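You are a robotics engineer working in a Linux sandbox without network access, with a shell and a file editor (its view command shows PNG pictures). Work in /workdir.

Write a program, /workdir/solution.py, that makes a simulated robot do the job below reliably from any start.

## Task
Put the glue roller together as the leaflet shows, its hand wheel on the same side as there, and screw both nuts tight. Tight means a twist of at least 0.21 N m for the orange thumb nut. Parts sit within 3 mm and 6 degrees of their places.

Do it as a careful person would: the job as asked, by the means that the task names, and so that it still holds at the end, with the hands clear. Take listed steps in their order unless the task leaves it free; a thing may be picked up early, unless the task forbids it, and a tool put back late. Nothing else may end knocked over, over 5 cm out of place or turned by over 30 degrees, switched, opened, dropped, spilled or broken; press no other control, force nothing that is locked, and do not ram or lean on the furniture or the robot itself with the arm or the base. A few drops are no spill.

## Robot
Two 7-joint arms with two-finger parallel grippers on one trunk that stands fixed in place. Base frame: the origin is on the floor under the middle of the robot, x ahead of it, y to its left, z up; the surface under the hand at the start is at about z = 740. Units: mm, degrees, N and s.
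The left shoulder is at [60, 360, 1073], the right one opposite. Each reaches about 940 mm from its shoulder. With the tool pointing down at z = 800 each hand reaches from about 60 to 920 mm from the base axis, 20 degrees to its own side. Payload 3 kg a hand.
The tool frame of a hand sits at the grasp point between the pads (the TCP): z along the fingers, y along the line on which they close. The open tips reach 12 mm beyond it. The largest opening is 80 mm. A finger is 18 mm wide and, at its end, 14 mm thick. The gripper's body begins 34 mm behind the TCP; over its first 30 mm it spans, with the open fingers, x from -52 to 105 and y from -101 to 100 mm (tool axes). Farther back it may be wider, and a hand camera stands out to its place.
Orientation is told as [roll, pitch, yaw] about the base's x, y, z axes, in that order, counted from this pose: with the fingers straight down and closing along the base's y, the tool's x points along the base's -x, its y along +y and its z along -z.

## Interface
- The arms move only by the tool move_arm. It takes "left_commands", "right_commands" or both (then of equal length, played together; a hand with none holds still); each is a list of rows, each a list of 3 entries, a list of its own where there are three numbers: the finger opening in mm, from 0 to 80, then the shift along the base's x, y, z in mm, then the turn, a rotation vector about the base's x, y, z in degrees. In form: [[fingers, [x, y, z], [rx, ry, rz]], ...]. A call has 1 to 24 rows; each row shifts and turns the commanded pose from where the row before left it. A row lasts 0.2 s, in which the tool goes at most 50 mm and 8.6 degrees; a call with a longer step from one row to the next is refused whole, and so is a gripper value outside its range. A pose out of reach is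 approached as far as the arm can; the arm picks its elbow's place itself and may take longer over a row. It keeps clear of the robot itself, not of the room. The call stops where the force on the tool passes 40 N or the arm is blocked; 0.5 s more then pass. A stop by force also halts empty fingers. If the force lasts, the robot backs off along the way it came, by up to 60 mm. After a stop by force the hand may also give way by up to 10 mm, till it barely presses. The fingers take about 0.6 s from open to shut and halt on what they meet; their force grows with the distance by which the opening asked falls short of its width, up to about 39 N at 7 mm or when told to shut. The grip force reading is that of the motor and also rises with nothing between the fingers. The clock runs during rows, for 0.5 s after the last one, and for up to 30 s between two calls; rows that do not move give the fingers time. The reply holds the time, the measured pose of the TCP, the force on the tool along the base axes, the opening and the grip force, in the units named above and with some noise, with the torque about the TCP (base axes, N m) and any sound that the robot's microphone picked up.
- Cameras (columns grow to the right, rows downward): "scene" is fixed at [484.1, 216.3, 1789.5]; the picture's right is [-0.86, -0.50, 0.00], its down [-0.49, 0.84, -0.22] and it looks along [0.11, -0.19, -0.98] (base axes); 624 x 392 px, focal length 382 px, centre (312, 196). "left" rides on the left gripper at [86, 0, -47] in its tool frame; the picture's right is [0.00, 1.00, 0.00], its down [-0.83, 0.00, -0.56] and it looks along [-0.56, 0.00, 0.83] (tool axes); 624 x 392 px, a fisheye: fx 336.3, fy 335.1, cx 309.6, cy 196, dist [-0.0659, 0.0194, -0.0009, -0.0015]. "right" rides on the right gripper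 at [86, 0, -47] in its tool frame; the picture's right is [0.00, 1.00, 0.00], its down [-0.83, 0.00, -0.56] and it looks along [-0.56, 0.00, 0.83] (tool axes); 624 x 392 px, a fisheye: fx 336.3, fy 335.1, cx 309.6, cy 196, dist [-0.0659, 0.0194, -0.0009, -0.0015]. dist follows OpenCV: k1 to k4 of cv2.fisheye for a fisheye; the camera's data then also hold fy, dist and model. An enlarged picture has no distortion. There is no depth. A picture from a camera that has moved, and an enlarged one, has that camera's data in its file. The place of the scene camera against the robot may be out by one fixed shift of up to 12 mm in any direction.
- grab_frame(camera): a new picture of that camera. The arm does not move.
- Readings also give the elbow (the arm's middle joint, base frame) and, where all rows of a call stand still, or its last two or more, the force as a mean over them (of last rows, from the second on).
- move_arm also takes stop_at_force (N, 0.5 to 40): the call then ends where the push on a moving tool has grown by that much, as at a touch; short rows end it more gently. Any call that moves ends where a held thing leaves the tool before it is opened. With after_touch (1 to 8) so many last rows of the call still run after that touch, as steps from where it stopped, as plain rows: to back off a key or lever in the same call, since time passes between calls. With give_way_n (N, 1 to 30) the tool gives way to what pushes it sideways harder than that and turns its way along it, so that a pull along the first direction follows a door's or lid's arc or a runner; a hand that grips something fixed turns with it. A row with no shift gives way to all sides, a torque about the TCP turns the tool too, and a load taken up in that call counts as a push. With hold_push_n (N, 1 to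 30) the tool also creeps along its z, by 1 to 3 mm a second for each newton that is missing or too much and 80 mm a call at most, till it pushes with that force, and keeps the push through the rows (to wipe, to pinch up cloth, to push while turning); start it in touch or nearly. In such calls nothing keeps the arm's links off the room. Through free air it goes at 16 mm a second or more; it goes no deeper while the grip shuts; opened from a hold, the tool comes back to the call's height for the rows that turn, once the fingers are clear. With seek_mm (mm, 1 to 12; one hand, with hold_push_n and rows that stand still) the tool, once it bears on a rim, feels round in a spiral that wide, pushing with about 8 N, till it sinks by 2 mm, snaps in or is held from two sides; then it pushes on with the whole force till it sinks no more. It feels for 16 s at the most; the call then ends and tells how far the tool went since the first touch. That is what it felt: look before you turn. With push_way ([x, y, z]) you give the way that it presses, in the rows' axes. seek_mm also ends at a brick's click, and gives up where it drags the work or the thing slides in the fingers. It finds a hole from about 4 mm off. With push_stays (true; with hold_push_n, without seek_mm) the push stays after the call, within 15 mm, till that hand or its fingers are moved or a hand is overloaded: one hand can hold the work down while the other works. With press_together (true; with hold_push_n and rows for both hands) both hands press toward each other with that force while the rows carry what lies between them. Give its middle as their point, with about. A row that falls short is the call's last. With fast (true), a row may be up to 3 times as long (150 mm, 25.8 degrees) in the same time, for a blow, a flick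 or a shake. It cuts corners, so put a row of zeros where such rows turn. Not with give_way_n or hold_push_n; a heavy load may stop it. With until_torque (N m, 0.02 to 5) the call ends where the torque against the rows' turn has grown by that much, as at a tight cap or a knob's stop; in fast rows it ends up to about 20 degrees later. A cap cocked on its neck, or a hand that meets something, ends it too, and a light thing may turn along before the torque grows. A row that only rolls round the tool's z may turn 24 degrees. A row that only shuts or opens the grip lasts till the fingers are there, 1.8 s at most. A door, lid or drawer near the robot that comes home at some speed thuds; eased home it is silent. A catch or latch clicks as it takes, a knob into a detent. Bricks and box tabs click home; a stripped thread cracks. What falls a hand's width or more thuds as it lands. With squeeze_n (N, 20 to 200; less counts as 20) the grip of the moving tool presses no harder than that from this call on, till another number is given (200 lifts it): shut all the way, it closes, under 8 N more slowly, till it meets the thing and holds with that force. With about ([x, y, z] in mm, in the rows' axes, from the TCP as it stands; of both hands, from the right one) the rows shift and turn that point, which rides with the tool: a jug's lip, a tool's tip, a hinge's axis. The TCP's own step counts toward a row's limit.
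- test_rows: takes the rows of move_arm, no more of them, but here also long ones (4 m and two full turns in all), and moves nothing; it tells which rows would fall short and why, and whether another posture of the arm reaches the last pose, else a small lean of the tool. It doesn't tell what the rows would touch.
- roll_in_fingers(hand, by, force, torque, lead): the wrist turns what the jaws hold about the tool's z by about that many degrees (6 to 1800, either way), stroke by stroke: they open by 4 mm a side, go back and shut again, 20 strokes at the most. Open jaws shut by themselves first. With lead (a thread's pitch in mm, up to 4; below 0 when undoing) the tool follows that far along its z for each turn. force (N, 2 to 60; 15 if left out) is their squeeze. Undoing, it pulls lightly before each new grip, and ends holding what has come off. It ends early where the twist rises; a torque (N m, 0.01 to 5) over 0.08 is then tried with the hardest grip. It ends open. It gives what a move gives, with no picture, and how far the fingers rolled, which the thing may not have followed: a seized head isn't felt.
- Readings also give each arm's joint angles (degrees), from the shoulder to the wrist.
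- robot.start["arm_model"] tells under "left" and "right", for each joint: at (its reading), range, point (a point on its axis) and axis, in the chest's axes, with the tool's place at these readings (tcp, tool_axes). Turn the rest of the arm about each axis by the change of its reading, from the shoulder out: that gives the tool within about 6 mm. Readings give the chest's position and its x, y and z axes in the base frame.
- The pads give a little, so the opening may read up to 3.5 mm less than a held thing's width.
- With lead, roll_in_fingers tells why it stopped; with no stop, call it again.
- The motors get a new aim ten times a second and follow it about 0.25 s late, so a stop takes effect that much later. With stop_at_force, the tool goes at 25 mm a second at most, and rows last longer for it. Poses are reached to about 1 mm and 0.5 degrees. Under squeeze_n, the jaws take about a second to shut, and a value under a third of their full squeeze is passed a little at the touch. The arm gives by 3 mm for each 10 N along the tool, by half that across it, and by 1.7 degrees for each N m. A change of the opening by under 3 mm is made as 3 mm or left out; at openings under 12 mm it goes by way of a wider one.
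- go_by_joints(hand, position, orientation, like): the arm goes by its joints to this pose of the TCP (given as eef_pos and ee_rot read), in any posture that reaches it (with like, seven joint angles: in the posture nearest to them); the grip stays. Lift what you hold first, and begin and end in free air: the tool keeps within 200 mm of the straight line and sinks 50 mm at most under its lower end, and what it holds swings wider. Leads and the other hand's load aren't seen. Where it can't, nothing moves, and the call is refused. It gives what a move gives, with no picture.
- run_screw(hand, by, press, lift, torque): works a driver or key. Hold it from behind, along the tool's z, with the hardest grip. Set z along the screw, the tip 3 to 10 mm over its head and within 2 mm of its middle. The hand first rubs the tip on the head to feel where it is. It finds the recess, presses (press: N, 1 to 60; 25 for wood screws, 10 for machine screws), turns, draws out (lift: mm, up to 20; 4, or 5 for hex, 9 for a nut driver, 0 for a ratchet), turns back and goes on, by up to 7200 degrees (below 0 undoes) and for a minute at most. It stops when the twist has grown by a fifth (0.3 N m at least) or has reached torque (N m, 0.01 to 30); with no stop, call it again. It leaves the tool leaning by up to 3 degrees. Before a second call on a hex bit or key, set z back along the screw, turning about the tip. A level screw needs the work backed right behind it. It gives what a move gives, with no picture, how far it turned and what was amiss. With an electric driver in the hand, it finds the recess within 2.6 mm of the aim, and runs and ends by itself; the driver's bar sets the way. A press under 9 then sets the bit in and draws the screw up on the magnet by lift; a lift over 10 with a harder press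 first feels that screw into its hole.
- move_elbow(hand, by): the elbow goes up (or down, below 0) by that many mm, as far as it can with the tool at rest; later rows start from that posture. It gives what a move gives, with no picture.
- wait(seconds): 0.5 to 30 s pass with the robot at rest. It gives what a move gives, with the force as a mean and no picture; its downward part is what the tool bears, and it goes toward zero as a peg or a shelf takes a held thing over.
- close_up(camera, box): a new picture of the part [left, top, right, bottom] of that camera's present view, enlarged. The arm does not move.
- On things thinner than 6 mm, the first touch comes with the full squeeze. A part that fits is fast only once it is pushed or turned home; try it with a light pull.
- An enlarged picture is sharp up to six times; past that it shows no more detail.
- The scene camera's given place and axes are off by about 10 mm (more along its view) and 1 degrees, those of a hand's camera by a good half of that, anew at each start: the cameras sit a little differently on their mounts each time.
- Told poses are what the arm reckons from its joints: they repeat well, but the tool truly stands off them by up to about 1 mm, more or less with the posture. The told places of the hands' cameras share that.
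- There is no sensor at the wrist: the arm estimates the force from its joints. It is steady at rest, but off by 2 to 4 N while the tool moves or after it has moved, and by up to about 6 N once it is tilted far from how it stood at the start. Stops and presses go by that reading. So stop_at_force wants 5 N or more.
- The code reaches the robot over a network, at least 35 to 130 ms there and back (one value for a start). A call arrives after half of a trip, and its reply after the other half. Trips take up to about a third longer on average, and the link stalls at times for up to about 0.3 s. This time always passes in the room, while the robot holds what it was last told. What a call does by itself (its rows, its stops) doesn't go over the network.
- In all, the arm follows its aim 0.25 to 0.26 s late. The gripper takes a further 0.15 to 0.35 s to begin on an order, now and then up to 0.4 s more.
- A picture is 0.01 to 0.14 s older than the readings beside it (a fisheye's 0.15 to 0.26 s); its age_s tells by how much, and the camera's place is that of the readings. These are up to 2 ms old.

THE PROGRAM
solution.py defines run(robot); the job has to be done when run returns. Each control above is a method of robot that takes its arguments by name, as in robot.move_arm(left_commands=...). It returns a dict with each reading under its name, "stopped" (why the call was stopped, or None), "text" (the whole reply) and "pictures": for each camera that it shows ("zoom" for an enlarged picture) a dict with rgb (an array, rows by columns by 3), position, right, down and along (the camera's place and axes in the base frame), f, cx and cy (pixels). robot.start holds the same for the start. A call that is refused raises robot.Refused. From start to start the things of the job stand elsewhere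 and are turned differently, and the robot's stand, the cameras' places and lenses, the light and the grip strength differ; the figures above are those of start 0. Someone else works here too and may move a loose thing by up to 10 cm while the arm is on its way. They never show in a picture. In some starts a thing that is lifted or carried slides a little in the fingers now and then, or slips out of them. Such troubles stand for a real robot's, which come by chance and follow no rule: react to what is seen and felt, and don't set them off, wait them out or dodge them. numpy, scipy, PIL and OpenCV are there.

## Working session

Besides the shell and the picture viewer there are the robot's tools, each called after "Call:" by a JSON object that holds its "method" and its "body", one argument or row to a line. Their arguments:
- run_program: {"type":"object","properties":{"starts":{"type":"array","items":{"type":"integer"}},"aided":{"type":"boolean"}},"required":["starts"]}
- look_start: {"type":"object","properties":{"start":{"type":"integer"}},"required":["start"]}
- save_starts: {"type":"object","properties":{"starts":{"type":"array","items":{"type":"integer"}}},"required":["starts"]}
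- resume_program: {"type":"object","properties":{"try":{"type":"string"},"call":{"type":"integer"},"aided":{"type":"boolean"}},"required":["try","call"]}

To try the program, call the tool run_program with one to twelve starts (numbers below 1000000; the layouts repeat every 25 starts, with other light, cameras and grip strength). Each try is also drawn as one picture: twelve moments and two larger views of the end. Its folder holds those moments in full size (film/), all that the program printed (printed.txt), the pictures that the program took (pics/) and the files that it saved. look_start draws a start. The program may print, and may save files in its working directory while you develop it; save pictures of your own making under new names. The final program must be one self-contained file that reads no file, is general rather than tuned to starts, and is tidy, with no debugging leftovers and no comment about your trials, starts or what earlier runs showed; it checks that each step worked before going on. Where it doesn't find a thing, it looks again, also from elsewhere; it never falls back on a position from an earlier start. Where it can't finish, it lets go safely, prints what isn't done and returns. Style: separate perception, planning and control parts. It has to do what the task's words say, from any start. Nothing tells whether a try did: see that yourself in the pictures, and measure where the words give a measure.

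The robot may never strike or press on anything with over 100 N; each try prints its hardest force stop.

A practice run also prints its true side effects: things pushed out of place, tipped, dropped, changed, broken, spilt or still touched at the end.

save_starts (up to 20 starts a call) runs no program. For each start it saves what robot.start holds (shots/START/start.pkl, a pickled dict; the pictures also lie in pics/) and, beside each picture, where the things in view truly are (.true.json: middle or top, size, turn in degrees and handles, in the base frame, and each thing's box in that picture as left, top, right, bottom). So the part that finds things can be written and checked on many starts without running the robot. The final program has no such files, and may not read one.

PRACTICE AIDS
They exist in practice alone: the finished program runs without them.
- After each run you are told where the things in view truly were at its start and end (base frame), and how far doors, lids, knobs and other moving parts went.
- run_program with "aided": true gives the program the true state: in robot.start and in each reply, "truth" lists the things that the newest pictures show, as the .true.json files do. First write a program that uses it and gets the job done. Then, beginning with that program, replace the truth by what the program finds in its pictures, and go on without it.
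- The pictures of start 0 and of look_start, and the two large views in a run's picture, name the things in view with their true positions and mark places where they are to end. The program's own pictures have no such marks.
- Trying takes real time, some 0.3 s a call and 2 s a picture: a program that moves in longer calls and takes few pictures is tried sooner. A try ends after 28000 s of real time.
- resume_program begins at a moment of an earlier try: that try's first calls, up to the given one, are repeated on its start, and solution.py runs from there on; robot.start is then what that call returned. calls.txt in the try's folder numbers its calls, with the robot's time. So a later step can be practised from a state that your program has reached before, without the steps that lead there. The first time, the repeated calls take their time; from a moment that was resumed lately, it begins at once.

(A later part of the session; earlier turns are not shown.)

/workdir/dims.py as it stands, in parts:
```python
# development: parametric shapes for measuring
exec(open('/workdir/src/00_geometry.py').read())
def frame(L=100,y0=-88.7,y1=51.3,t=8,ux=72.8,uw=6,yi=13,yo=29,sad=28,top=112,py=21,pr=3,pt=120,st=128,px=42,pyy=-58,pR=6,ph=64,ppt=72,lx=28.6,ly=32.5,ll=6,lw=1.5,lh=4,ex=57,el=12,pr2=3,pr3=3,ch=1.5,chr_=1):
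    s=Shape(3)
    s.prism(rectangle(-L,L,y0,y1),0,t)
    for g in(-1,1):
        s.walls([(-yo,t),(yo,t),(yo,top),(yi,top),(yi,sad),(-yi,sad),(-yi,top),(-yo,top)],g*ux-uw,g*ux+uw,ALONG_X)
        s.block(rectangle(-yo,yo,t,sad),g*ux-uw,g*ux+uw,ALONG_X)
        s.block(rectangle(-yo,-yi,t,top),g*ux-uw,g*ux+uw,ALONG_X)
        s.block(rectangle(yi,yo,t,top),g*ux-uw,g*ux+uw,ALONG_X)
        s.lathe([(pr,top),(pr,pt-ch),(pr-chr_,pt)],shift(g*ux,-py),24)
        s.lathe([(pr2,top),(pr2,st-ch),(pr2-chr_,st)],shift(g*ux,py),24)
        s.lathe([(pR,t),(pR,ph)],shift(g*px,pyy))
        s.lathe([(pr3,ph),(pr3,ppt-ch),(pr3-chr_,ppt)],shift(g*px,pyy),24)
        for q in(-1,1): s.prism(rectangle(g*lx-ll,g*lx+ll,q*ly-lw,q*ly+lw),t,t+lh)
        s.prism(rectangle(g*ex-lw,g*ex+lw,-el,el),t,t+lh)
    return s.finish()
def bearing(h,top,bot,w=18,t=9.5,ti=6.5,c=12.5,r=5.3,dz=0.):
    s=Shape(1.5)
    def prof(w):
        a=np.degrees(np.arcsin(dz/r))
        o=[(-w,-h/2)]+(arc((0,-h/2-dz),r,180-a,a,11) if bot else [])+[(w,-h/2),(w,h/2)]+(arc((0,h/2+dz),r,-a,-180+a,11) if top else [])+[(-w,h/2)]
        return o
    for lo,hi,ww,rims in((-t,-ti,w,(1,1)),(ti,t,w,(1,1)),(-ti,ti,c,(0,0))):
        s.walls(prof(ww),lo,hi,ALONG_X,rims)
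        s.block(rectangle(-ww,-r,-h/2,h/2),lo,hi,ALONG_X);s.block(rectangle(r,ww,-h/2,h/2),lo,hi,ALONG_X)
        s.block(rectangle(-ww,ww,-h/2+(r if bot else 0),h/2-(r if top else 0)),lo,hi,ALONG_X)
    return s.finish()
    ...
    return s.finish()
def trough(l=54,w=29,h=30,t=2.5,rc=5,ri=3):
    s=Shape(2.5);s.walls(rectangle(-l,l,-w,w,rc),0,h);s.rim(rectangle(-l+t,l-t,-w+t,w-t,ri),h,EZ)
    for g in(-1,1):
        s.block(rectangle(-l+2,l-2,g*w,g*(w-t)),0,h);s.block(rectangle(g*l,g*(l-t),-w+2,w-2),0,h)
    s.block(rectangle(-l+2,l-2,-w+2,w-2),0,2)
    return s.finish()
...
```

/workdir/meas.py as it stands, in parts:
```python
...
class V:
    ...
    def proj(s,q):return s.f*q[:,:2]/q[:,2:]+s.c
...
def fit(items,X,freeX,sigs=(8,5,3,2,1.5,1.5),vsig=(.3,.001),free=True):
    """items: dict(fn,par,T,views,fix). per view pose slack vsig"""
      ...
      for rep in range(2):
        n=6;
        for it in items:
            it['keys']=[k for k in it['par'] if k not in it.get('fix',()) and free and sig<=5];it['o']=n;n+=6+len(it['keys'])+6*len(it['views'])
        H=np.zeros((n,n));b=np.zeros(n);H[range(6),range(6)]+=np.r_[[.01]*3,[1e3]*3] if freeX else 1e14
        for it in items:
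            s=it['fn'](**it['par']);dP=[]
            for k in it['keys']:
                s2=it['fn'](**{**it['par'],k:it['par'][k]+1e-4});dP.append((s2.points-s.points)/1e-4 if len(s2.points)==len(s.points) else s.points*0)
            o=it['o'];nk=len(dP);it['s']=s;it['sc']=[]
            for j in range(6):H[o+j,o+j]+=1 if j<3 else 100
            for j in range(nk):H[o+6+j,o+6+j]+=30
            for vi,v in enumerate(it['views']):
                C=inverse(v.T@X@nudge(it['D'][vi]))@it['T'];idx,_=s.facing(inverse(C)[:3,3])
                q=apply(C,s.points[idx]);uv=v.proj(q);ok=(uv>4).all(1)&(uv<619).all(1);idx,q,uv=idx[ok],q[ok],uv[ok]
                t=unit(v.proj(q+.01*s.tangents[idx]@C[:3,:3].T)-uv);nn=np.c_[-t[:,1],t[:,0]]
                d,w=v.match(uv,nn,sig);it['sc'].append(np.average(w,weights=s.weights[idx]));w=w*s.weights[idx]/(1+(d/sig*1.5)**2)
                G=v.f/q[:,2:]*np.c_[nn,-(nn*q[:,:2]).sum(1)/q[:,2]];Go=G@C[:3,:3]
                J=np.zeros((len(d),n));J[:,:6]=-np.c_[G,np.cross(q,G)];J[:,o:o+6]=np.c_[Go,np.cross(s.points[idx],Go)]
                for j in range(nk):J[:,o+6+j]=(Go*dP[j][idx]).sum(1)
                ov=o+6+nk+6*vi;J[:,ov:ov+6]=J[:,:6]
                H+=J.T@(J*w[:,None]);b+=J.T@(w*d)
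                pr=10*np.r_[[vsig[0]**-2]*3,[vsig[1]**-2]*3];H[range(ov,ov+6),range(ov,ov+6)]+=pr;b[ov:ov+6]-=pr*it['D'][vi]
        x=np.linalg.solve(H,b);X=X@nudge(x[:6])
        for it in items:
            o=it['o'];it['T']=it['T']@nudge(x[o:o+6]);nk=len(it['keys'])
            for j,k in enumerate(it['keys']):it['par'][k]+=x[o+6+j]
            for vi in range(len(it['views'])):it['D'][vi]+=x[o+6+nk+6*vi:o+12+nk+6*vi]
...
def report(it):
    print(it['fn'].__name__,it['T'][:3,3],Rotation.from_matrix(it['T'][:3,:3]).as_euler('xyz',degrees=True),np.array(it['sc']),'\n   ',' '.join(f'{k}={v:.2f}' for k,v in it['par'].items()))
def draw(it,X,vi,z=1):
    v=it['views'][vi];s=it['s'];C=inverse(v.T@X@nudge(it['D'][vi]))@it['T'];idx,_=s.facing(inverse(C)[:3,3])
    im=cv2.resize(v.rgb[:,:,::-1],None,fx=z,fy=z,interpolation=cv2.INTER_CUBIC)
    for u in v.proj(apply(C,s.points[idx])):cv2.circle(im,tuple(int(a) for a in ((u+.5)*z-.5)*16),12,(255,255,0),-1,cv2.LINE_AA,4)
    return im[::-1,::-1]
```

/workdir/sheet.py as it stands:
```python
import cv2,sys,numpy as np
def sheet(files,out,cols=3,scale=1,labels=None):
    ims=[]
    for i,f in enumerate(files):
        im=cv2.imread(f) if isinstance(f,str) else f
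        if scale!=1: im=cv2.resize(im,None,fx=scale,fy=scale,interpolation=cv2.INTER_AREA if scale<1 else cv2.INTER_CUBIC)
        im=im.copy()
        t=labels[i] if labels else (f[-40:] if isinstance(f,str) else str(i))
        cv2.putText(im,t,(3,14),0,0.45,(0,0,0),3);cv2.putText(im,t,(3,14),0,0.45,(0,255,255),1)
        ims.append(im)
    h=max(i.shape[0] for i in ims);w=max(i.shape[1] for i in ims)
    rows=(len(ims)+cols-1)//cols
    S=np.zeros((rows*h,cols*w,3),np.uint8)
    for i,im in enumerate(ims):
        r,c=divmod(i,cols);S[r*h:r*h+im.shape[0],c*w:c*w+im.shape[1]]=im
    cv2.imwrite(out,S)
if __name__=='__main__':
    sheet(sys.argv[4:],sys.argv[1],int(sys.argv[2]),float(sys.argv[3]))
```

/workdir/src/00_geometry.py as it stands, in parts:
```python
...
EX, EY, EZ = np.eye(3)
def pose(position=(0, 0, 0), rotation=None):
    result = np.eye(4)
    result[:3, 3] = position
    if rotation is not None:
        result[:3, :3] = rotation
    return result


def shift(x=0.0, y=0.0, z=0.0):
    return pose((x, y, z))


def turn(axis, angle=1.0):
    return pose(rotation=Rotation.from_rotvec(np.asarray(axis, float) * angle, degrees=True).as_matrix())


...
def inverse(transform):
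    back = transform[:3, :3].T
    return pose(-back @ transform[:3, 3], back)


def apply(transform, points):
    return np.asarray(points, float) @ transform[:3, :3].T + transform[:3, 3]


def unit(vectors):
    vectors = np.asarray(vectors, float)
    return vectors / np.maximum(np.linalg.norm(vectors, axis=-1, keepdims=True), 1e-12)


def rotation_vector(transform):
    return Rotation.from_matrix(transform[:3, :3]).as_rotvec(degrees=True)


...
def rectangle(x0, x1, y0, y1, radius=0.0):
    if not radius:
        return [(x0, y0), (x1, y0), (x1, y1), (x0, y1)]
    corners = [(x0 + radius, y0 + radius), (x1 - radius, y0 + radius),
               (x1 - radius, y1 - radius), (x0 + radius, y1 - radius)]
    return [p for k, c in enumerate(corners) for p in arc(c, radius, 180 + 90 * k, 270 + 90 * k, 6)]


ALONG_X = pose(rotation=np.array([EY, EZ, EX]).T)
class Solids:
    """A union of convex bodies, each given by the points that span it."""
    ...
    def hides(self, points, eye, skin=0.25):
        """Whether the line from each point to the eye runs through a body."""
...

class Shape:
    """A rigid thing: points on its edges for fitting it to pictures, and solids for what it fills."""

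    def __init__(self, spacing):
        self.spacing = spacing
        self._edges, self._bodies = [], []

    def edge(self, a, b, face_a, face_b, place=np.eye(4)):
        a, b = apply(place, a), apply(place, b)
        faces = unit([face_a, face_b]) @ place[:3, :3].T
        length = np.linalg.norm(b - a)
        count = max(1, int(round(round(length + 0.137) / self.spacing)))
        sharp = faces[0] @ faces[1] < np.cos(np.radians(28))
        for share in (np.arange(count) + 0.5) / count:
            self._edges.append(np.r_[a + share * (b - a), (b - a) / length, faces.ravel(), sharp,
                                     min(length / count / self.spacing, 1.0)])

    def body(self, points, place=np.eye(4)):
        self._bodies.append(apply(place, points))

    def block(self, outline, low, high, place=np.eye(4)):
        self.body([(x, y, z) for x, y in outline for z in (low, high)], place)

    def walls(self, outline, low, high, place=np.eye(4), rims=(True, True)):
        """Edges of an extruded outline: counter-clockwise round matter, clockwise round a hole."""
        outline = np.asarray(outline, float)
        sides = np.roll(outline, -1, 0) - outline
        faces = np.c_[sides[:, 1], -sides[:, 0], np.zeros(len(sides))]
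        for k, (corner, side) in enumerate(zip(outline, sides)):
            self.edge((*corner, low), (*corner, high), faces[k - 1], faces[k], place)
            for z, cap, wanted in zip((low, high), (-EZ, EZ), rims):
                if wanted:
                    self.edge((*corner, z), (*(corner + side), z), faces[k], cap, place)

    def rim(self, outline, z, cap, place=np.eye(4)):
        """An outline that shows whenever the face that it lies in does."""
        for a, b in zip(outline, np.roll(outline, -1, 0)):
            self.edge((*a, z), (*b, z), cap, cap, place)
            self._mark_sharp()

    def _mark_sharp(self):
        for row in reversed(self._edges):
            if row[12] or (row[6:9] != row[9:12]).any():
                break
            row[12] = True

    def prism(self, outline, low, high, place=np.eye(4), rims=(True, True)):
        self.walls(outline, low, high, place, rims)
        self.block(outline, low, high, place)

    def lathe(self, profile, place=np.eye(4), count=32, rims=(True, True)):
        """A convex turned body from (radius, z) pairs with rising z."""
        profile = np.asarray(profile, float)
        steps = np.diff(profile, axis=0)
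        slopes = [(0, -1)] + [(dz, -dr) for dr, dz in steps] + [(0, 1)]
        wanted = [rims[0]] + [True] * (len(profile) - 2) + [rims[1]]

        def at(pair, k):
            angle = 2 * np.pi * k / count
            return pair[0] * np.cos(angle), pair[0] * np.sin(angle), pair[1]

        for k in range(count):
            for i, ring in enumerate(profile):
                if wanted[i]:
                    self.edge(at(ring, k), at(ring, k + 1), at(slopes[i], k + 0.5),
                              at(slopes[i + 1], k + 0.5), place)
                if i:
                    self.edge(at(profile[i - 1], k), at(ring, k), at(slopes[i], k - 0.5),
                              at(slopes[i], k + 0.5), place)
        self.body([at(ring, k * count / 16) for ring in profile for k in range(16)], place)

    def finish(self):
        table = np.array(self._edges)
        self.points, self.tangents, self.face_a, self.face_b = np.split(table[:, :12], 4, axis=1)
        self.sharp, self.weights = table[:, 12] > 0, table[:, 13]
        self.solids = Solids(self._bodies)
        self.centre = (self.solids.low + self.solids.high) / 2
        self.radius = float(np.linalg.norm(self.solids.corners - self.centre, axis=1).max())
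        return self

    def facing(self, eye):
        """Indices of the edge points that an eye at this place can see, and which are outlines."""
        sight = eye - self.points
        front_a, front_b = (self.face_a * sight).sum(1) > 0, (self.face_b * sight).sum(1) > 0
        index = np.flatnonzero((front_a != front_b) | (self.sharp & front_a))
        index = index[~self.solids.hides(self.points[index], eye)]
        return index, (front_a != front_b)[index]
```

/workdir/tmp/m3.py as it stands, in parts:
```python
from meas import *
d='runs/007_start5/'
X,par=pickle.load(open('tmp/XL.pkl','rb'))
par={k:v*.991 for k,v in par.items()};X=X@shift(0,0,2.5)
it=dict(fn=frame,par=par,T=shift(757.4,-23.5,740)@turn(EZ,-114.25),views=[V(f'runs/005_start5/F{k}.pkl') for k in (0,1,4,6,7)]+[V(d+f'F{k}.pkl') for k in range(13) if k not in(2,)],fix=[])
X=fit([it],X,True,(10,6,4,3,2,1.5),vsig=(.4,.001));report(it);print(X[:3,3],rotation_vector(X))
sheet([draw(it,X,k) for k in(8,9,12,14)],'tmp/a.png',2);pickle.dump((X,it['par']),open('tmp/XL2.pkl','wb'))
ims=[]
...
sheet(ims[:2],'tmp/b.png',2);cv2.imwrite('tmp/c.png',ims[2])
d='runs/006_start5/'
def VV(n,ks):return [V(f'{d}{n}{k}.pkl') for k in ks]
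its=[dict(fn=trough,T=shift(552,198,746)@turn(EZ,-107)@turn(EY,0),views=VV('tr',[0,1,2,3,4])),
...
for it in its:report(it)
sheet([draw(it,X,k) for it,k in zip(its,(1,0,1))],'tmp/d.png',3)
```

View /workdir/tmp/a.png

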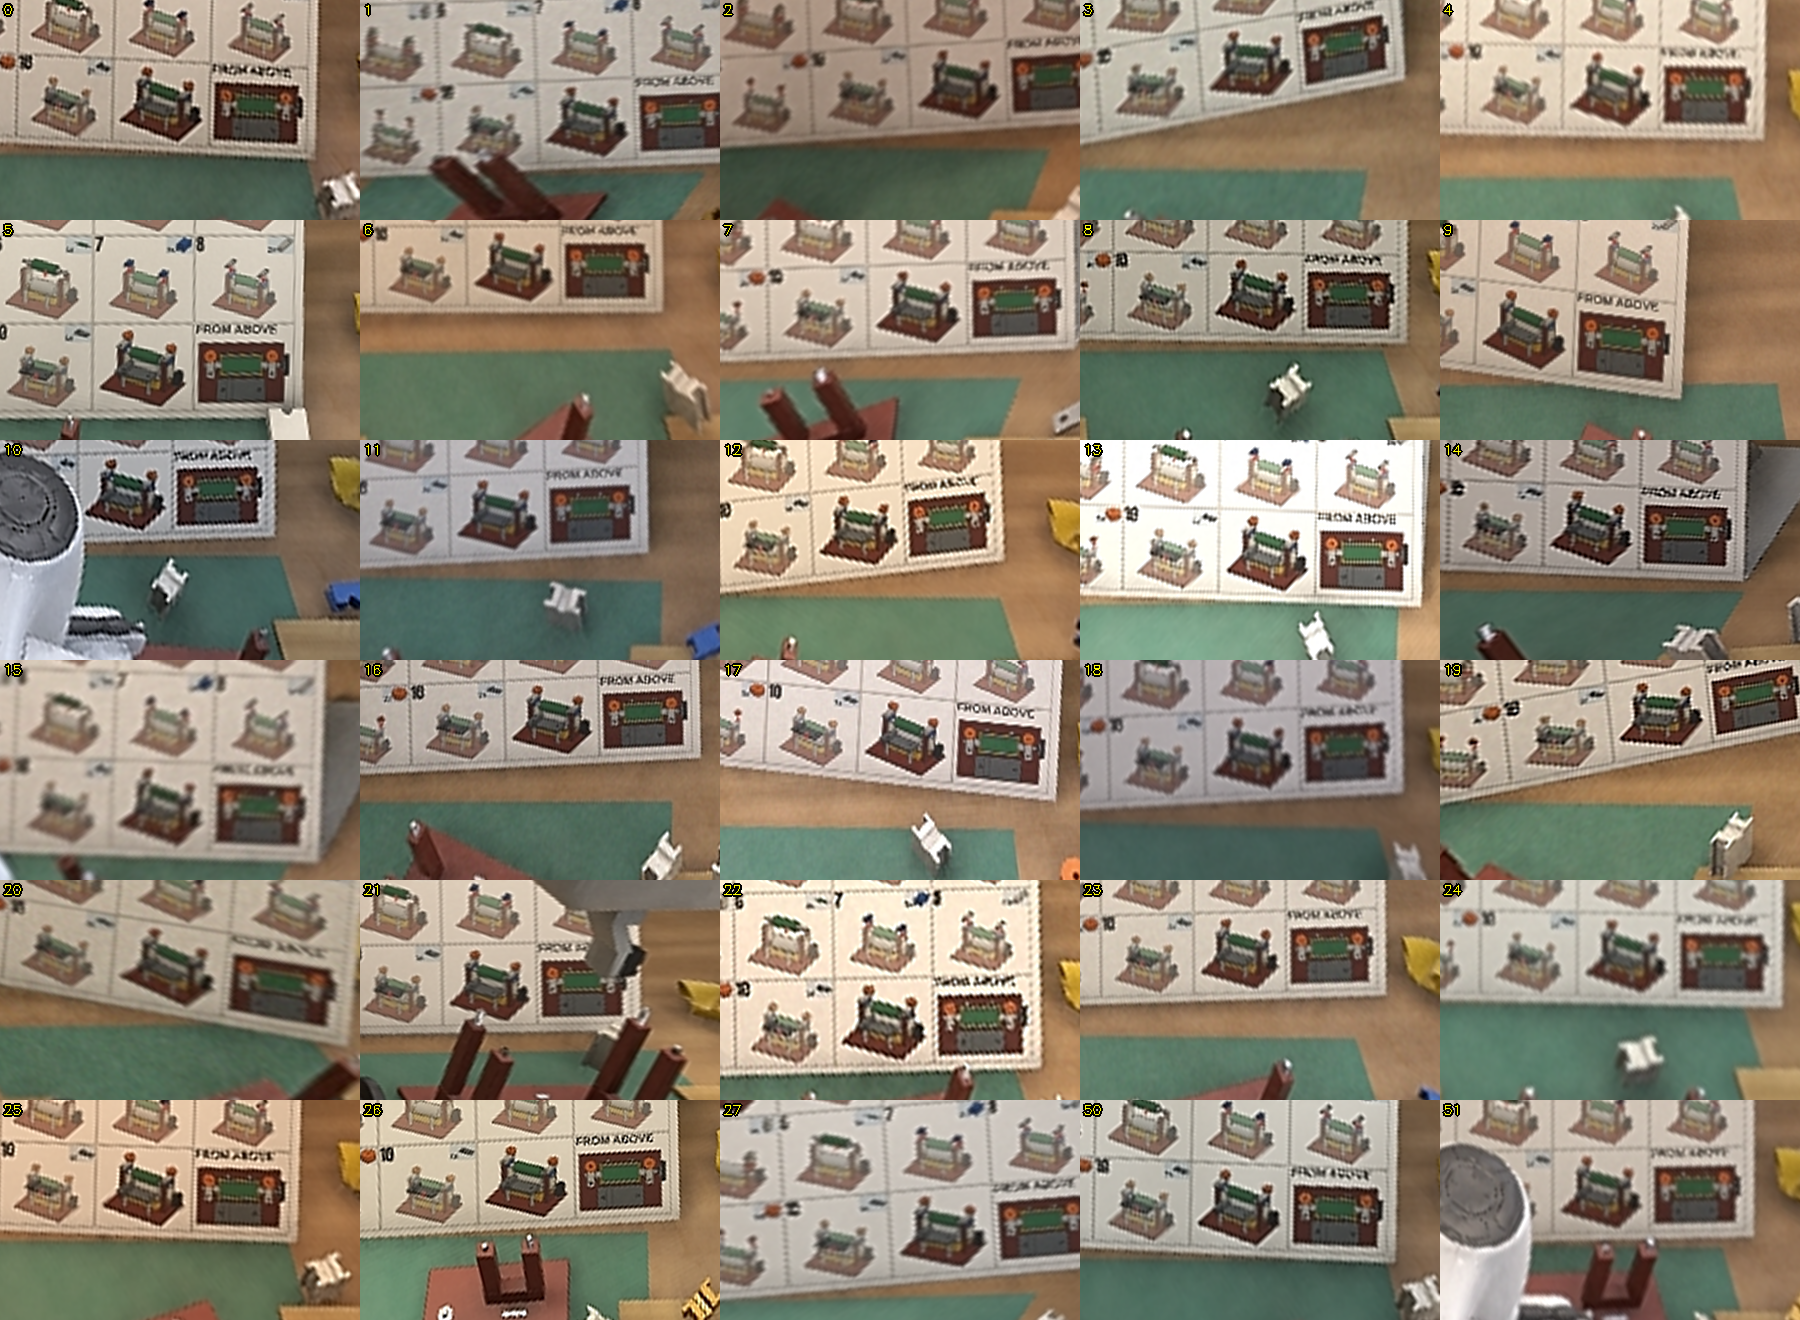

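```bash
cd /workdir; python3 - <<'E'
s=open('src/00_geometry.py').read()
a=s.index('class Shape:')
s=s[:a]+'''class Shape:
    """A rigid thing: points on its edges for fitting it to pictures, and solids for what it fills."""

    def __init__(self, spacing, bevel=0.0):
        self.spacing, self.bevel = spacing, bevel
        self._edges, self._bodies = [], []

    def edge(self, a, b, face_a, face_b, place=np.eye(4), drawn=False):
        a, b = apply(place, a), apply(place, b)
        faces = unit([face_a, face_b]) @ place[:3, :3].T
        length = np.linalg.norm(b - a)
        count = max(1, round(round(length + 0.137) / self.spacing))
        creased = faces[0] @ faces[1] < np.cos(np.radians(28))
        traits = [creased or drawn, min(length / count / self.spacing, 1.0), self.bevel * creased]
        for share in (np.arange(count) + 0.5) / count:
            self._edges.append(np.r_[a + share * (b - a), (b - a) / length, faces.ravel(), traits])

    def body(self, points, place=np.eye(4)):
        self._bodies.append(apply(place, points))

    def block(self, outline, low, high, place=np.eye(4)):
        self.body([(x, y, z) for x, y in outline for z in (low, high)], place)

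    def walls(self, outline, low, high, place=np.eye(4), rims=(True, True)):
        """Edges of a counter-clockwise outline that is drawn out from low to high."""
        outline = np.asarray(outline, float)
        sides = np.roll(outline, -1, 0) - outline
        faces = np.c_[sides[:, 1], -sides[:, 0], np.zeros(len(sides))]
        for k, (corner, side) in enumerate(zip(outline, sides)):
            self.edge((*corner, low), (*corner, high), faces[k - 1], faces[k], place)
            for z, cap, wanted in zip((low, high), (-EZ, EZ), rims):
                if wanted:
                    self.edge((*corner, z), (*(corner + side), z), faces[k], cap, place)

    def rim(self, outline, z, face, place=np.eye(4)):
        """An outline that shows whenever the face that it lies in does."""
        for a, b in zip(outline, np.roll(outline, -1, 0)):
            self.edge((*a, z), (*b, z), face, face, place, drawn=True)

    def prism(self, outline, low, high, place=np.eye(4), rims=(True, True)):
        self.walls(outline, low, high, place, rims)
        self.block(outline, low, high, place)

    def lathe(self, profile, place=np.eye(4), count=32, rims=(True, True)):
        """A convex turned body from (radius, z) pairs with rising z."""
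        profile = np.asarray(profile, float)
        slopes = [(0, -1)] + [(dz, -dr) for dr, dz in np.diff(profile, axis=0)] + [(0, 1)]
        wanted = [rims[0]] + [True] * (len(profile) - 2) + [rims[1]]

        def at(pair, k):
            angle = 2 * np.pi * k / count
            return pair[0] * np.cos(angle), pair[0] * np.sin(angle), pair[1]

        for k in range(count):
            for i, ring in enumerate(profile):
                if wanted[i]:
                    self.edge(at(ring, k), at(ring, k + 1), at(slopes[i], k + 0.5),
                              at(slopes[i + 1], k + 0.5), place)
                if i:
                    self.edge(at(profile[i - 1], k), at(ring, k), at(slopes[i], k - 0.5),
                              at(slopes[i], k + 0.5), place)
        self.body([at(ring, k * count / 16) for ring in profile for k in range(16)], place)

    def finish(self):
        table = np.array(self._edges)
        self.points, self.tangents, self.face_a, self.face_b = np.split(table[:, :12], 4, axis=1)
        self.sharp, self.weights, self.bevels = table[:, 12] > 0, table[:, 13], table[:, 14:]
        self.solids = Solids(self._bodies)
        self.centre = (self.solids.low + self.solids.high) / 2
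        self.radius = float(np.linalg.norm(self.solids.corners - self.centre, axis=1).max())
        self.cloud = self.points[np.unique(np.floor(self.points / 3), axis=0, return_index=True)[1]]
        return self

    def facing(self, eye):
        """Indices of the edge points that an eye at this place can see."""
        sight = eye - self.points
        front_a, front_b = (self.face_a * sight).sum(1) > 0, (self.face_b * sight).sum(1) > 0
        index = np.flatnonzero((front_a != front_b) | (self.sharp & front_a))
        return index[~self.solids.hides(self.points[index], eye)]

    def seen_at(self, index, eye):
        """Where these edge points show, their rounding allowed for, and how exactly (0 to 1)."""
        points, bevels = self.points[index], self.bevels[index]
        face_a, face_b, sight = self.face_a[index], self.face_b[index], eye - self.points[index]
        outline = ((face_a * sight).sum(1) * (face_b * sight).sum(1) < 0)[:, None]
        middle = unit(face_a + face_b)
        grazing = unit(np.cross(self.tangents[index], sight))
        grazing *= np.sign((grazing * middle).sum(1, keepdims=True))
        core = points - bevels * middle / np.maximum((middle * face_a).sum(1, keepdims=True), 0.5)
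        return (core + bevels * np.where(outline, grazing, middle),
                np.where(outline, 1.0, 1 / (1 + 3 * bevels))[:, 0])
'''
open('src/00_geometry.py','w').write(s)
s=open('meas.py').read()
s=s.replace("idx,_=s.facing(inverse(C)[:3,3])\n                q=apply(C,s.points[idx]);uv=v.proj(q);ok=(uv>4).all(1)&(uv<619).all(1);idx,q,uv=idx[ok],q[ok],uv[ok]","eye=inverse(C)[:3,3];idx=s.facing(eye);PP,ex=s.seen_at(idx,eye)\n                q=apply(C,PP);uv=v.proj(q);ok=(uv>4).all(1)&(uv<619).all(1)&(q[:,2]>20);idx,q,uv,PP,ex=idx[ok],q[ok],uv[ok],PP[ok],ex[ok]")
s=s.replace("w=w*s.weights[idx]/","w=w*ex*s.weights[idx]/").replace("dP.append((s2.points-s.points)/1e-4 if len(s2.points)==len(s.points) else s.points*0)","dP.append(s2 if len(s2.points)==len(s.points) else s)").replace("(Go*dP[j][idx]).sum(1)","(Go*(dP[j].seen_at(idx,eye)[0]-PP)/1e-4).sum(1)").replace("idx,_=s.facing","idx=s.facing")
open('meas.py','w').write(s)
s=open('dims.py').read()
a=s.index('def frame');b=s.index('def bearing')
s=s[:a]+'''def frame(L=100,y0=-88,y1=52,t=10,z0=0,ux=72,uw=6,yi=12.6,yo=28.4,sad=34,top=112.5,py=20.5,pr=3,pt=120,st=128,px=42,pyy=-58,pR=6,ph=65,ppt=72.5,lx=28,ly=32,ll=6,lw=1.5,lh=3.5,ex=57,el=12,ch=2.5,tip=1.8,b0=1.5,b1=1.,b2=.5):
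    s=Shape(3,b0)
    s.prism(rectangle(-L,L,y0,y1),z0,t)
    for g in(-1,1):
        s.bevel=b1
        s.walls([(-yo,t),(yo,t),(yo,top),(yi,top),(yi,sad),(-yi,sad),(-yi,top),(-yo,top)],g*ux-uw,g*ux+uw,ALONG_X)
        s.block(rectangle(-yo,yo,t,sad),g*ux-uw,g*ux+uw,ALONG_X)
        s.block(rectangle(-yo,-yi,t,top),g*ux-uw,g*ux+uw,ALONG_X)
        s.block(rectangle(yi,yo,t,top),g*ux-uw,g*ux+uw,ALONG_X)
        s.bevel=0
        s.lathe([(pr,top),(pr,pt-ch),(tip,pt)],shift(g*ux,-py),24)
        s.lathe([(pr,top),(pr,st-ch),(tip,st)],shift(g*ux,py),24)
        s.lathe([(pR,t),(pR,ph)],shift(g*px,pyy))
        s.lathe([(pr,ph),(pr,ppt-ch),(tip,ppt)],shift(g*px,pyy),24)
        s.bevel=b2
        for q in(-1,1): s.prism(rectangle(g*lx-ll,g*lx+ll,q*ly-lw,q*ly+lw),t,t+lh)
        s.prism(rectangle(g*ex-lw,g*ex+lw,-el,el),t,t+lh)
    return s.finish()
def board(l=125,w=130,x=70,t=4,y0=10,y1=98,cw=14,h0=28,h1=40,v=11):
    s=Shape(4);s.prism(rectangle(-l,l,-w,w),0,8)
    for g in(-1,1):
      for y,h in((y0,h0),(y1,h1)):
        s.walls([(y-cw,8),(y+cw,8),(y+cw,h),(y+v,h),(y,h-v),(y-v,h),(y-cw,h)],g*x-t,g*x+t,ALONG_X);s.block(rectangle(y-cw,y+cw,8,h-v),g*x-t,g*x+t,ALONG_X)
    return s.finish()
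def leaflet(w=210,l=298,a=28,z=1.,m=8,r0=10,r1=95,r2=180,r3=265,c=101):
    s=Shape(6);P=shift(0,0,z)@turn(EX,90-a);s.prism(rectangle(-w,w,0,l),-3,0,P)
    for y in(r0,r1,r2,r3):s.edge((-2*c,y,0),(2*c,y,0),EZ,EZ,P,True)
    for k in range(-2,3):s.edge((k*c,r0,0),(k*c,r3,0),EZ,EZ,P,True)
    return s.finish()
'''+s[b:]
s=s.replace("def trough(l=54,w=29,h=30,t=2.5,rc=5,ri=3):\n    s=Shape(2.5)","def trough(l=54,w=29,h=30,t=2.5,rc=5,ri=3,b=1.):\n    s=Shape(2.5,b)")
open('dims.py','w').write(s)
E
cat > tmp/m4.py <<'E'
from meas import *
d='runs/007_start5/'
X,par=pickle.load(open('tmp/XL2.pkl','rb'))
it=dict(fn=frame,T=shift(757.3,-23.4,740)@turn(EZ,-114.29),views=[V(f'runs/005_start5/F{k}.pkl') for k in (0,1,4,6,7)]+[V(d+f'F{k}.pkl') for k in range(13) if k not in(2,4)],fix=['ux','t'])
X=fit([it],X,True,(6,4,3,2,1.5),vsig=(.4,.001));report(it);print(X[:3,3],rotation_vector(X))
d='runs/006_start5/'
def VV(n,ks):return [V(f'{d}{n}{k}.pkl') for k in ks]
its=[dict(fn=trough,T=pose([554,198.2,746.5],Rotation.from_euler('xyz',[7.23,2.32,-107.07],degrees=True).as_matrix()),views=VV('tr',[0,1,2,3,4])),
dict(fn=board,T=shift(700,254,740)@turn(EZ,-89)@shift(0,0),views=VV('rub',[0,1,2,3,4])+VV('st',[0,1,2])),
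dict(fn=leaflet,T=shift(866,13,740)@turn(EZ,-90),views=[V(f'runs/005_start5/F{k}.pkl') for k in (0,1,2,7)]+VV('st',[0,1,2])+[V(f'runs/004_start5/z{k}.pkl') for k in (0,3,7,8,11,12,13,14,15)])]
its[1]['par']=dict(l=125,w=130,x=70,t=4,y0=2,y1=90,cw=14,h0=36,h1=42,v=11)
its[1]['T']=shift(700,254,740)@turn(EZ,-89);its[1]['fn']=lambda **k:board(**k);
fit(its,X,False,(16,12,8,5,5,5,5,4,3,2,1.5),vsig=(.4,.001))
for it in its:report(it)
sheet([draw(its[i],X,k) for i,k in((1,0),(1,6),(2,1),(2,5),(2,13),(2,12))],'tmp/d.png',3,.8)
E
time ./py tmp/m4.py
```

```text
frame [757.06 -23.5  740.41] [   0.05    0.08 -114.33] [1.07 1.09 1.05 1.04 1.13 1.02 1.06 0.98 1.01 0.98 0.91 0.7  0.74 0.93 0.86 0.87] 
    L=99.84 y0=-87.73 y1=51.86 t=10.00 z0=-0.33 ux=72.00 uw=5.96 yi=12.55 yo=28.43 sad=34.36 top=113.18 py=20.50 pr=3.01 pt=120.14 st=128.44 px=42.01 pyy=-57.95 pR=5.98 ph=65.17 ppt=72.66 lx=27.13 ly=32.53 ll=5.78 lw=1.41 lh=2.21 ex=56.50 el=11.85 ch=1.84 tip=1.87 b0=1.24 b1=1.18 b2=0.74
[ 0.89  2.74 -1.05] [-0.56 -0.42 -0.02]
trough [554.04 198.15 747.45] [   7.21    2.33 -107.12] [1.21 1.18 0.97 1.07 1.2 ] 
    l=53.76 w=28.70 h=28.61 t=2.46 rc=4.21 ri=2.97 b=0.11
<lambda> [700.61 257.33 741.72] [  0.08  -0.91 -89.3 ] [0.36 0.51 0.37 0.39 0.48 0.45 0.7  0.65] 
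    l=121.67 w=128.62 x=71.71 t=1.80 y0=1.68 y1=89.39 cw=13.64 h0=35.72 h1=40.88 v=11.15
leaflet [866.21  12.36 744.94] [ -1.83   0.17 -89.53] [0.95 1.01 1.09 0.99 1.26 1.   0.84 0.84 1.22 1.32 1.11 1.12 0.72 1.26 1.1  0.7 ] 
    w=210.00 l=300.06 a=28.00 z=0.99 m=8.00 r0=8.27 r1=95.85 r2=180.94 r3=268.94 c=100.81
real	0m40.164s
user	0m34.333s
sys	0m0.833s
```

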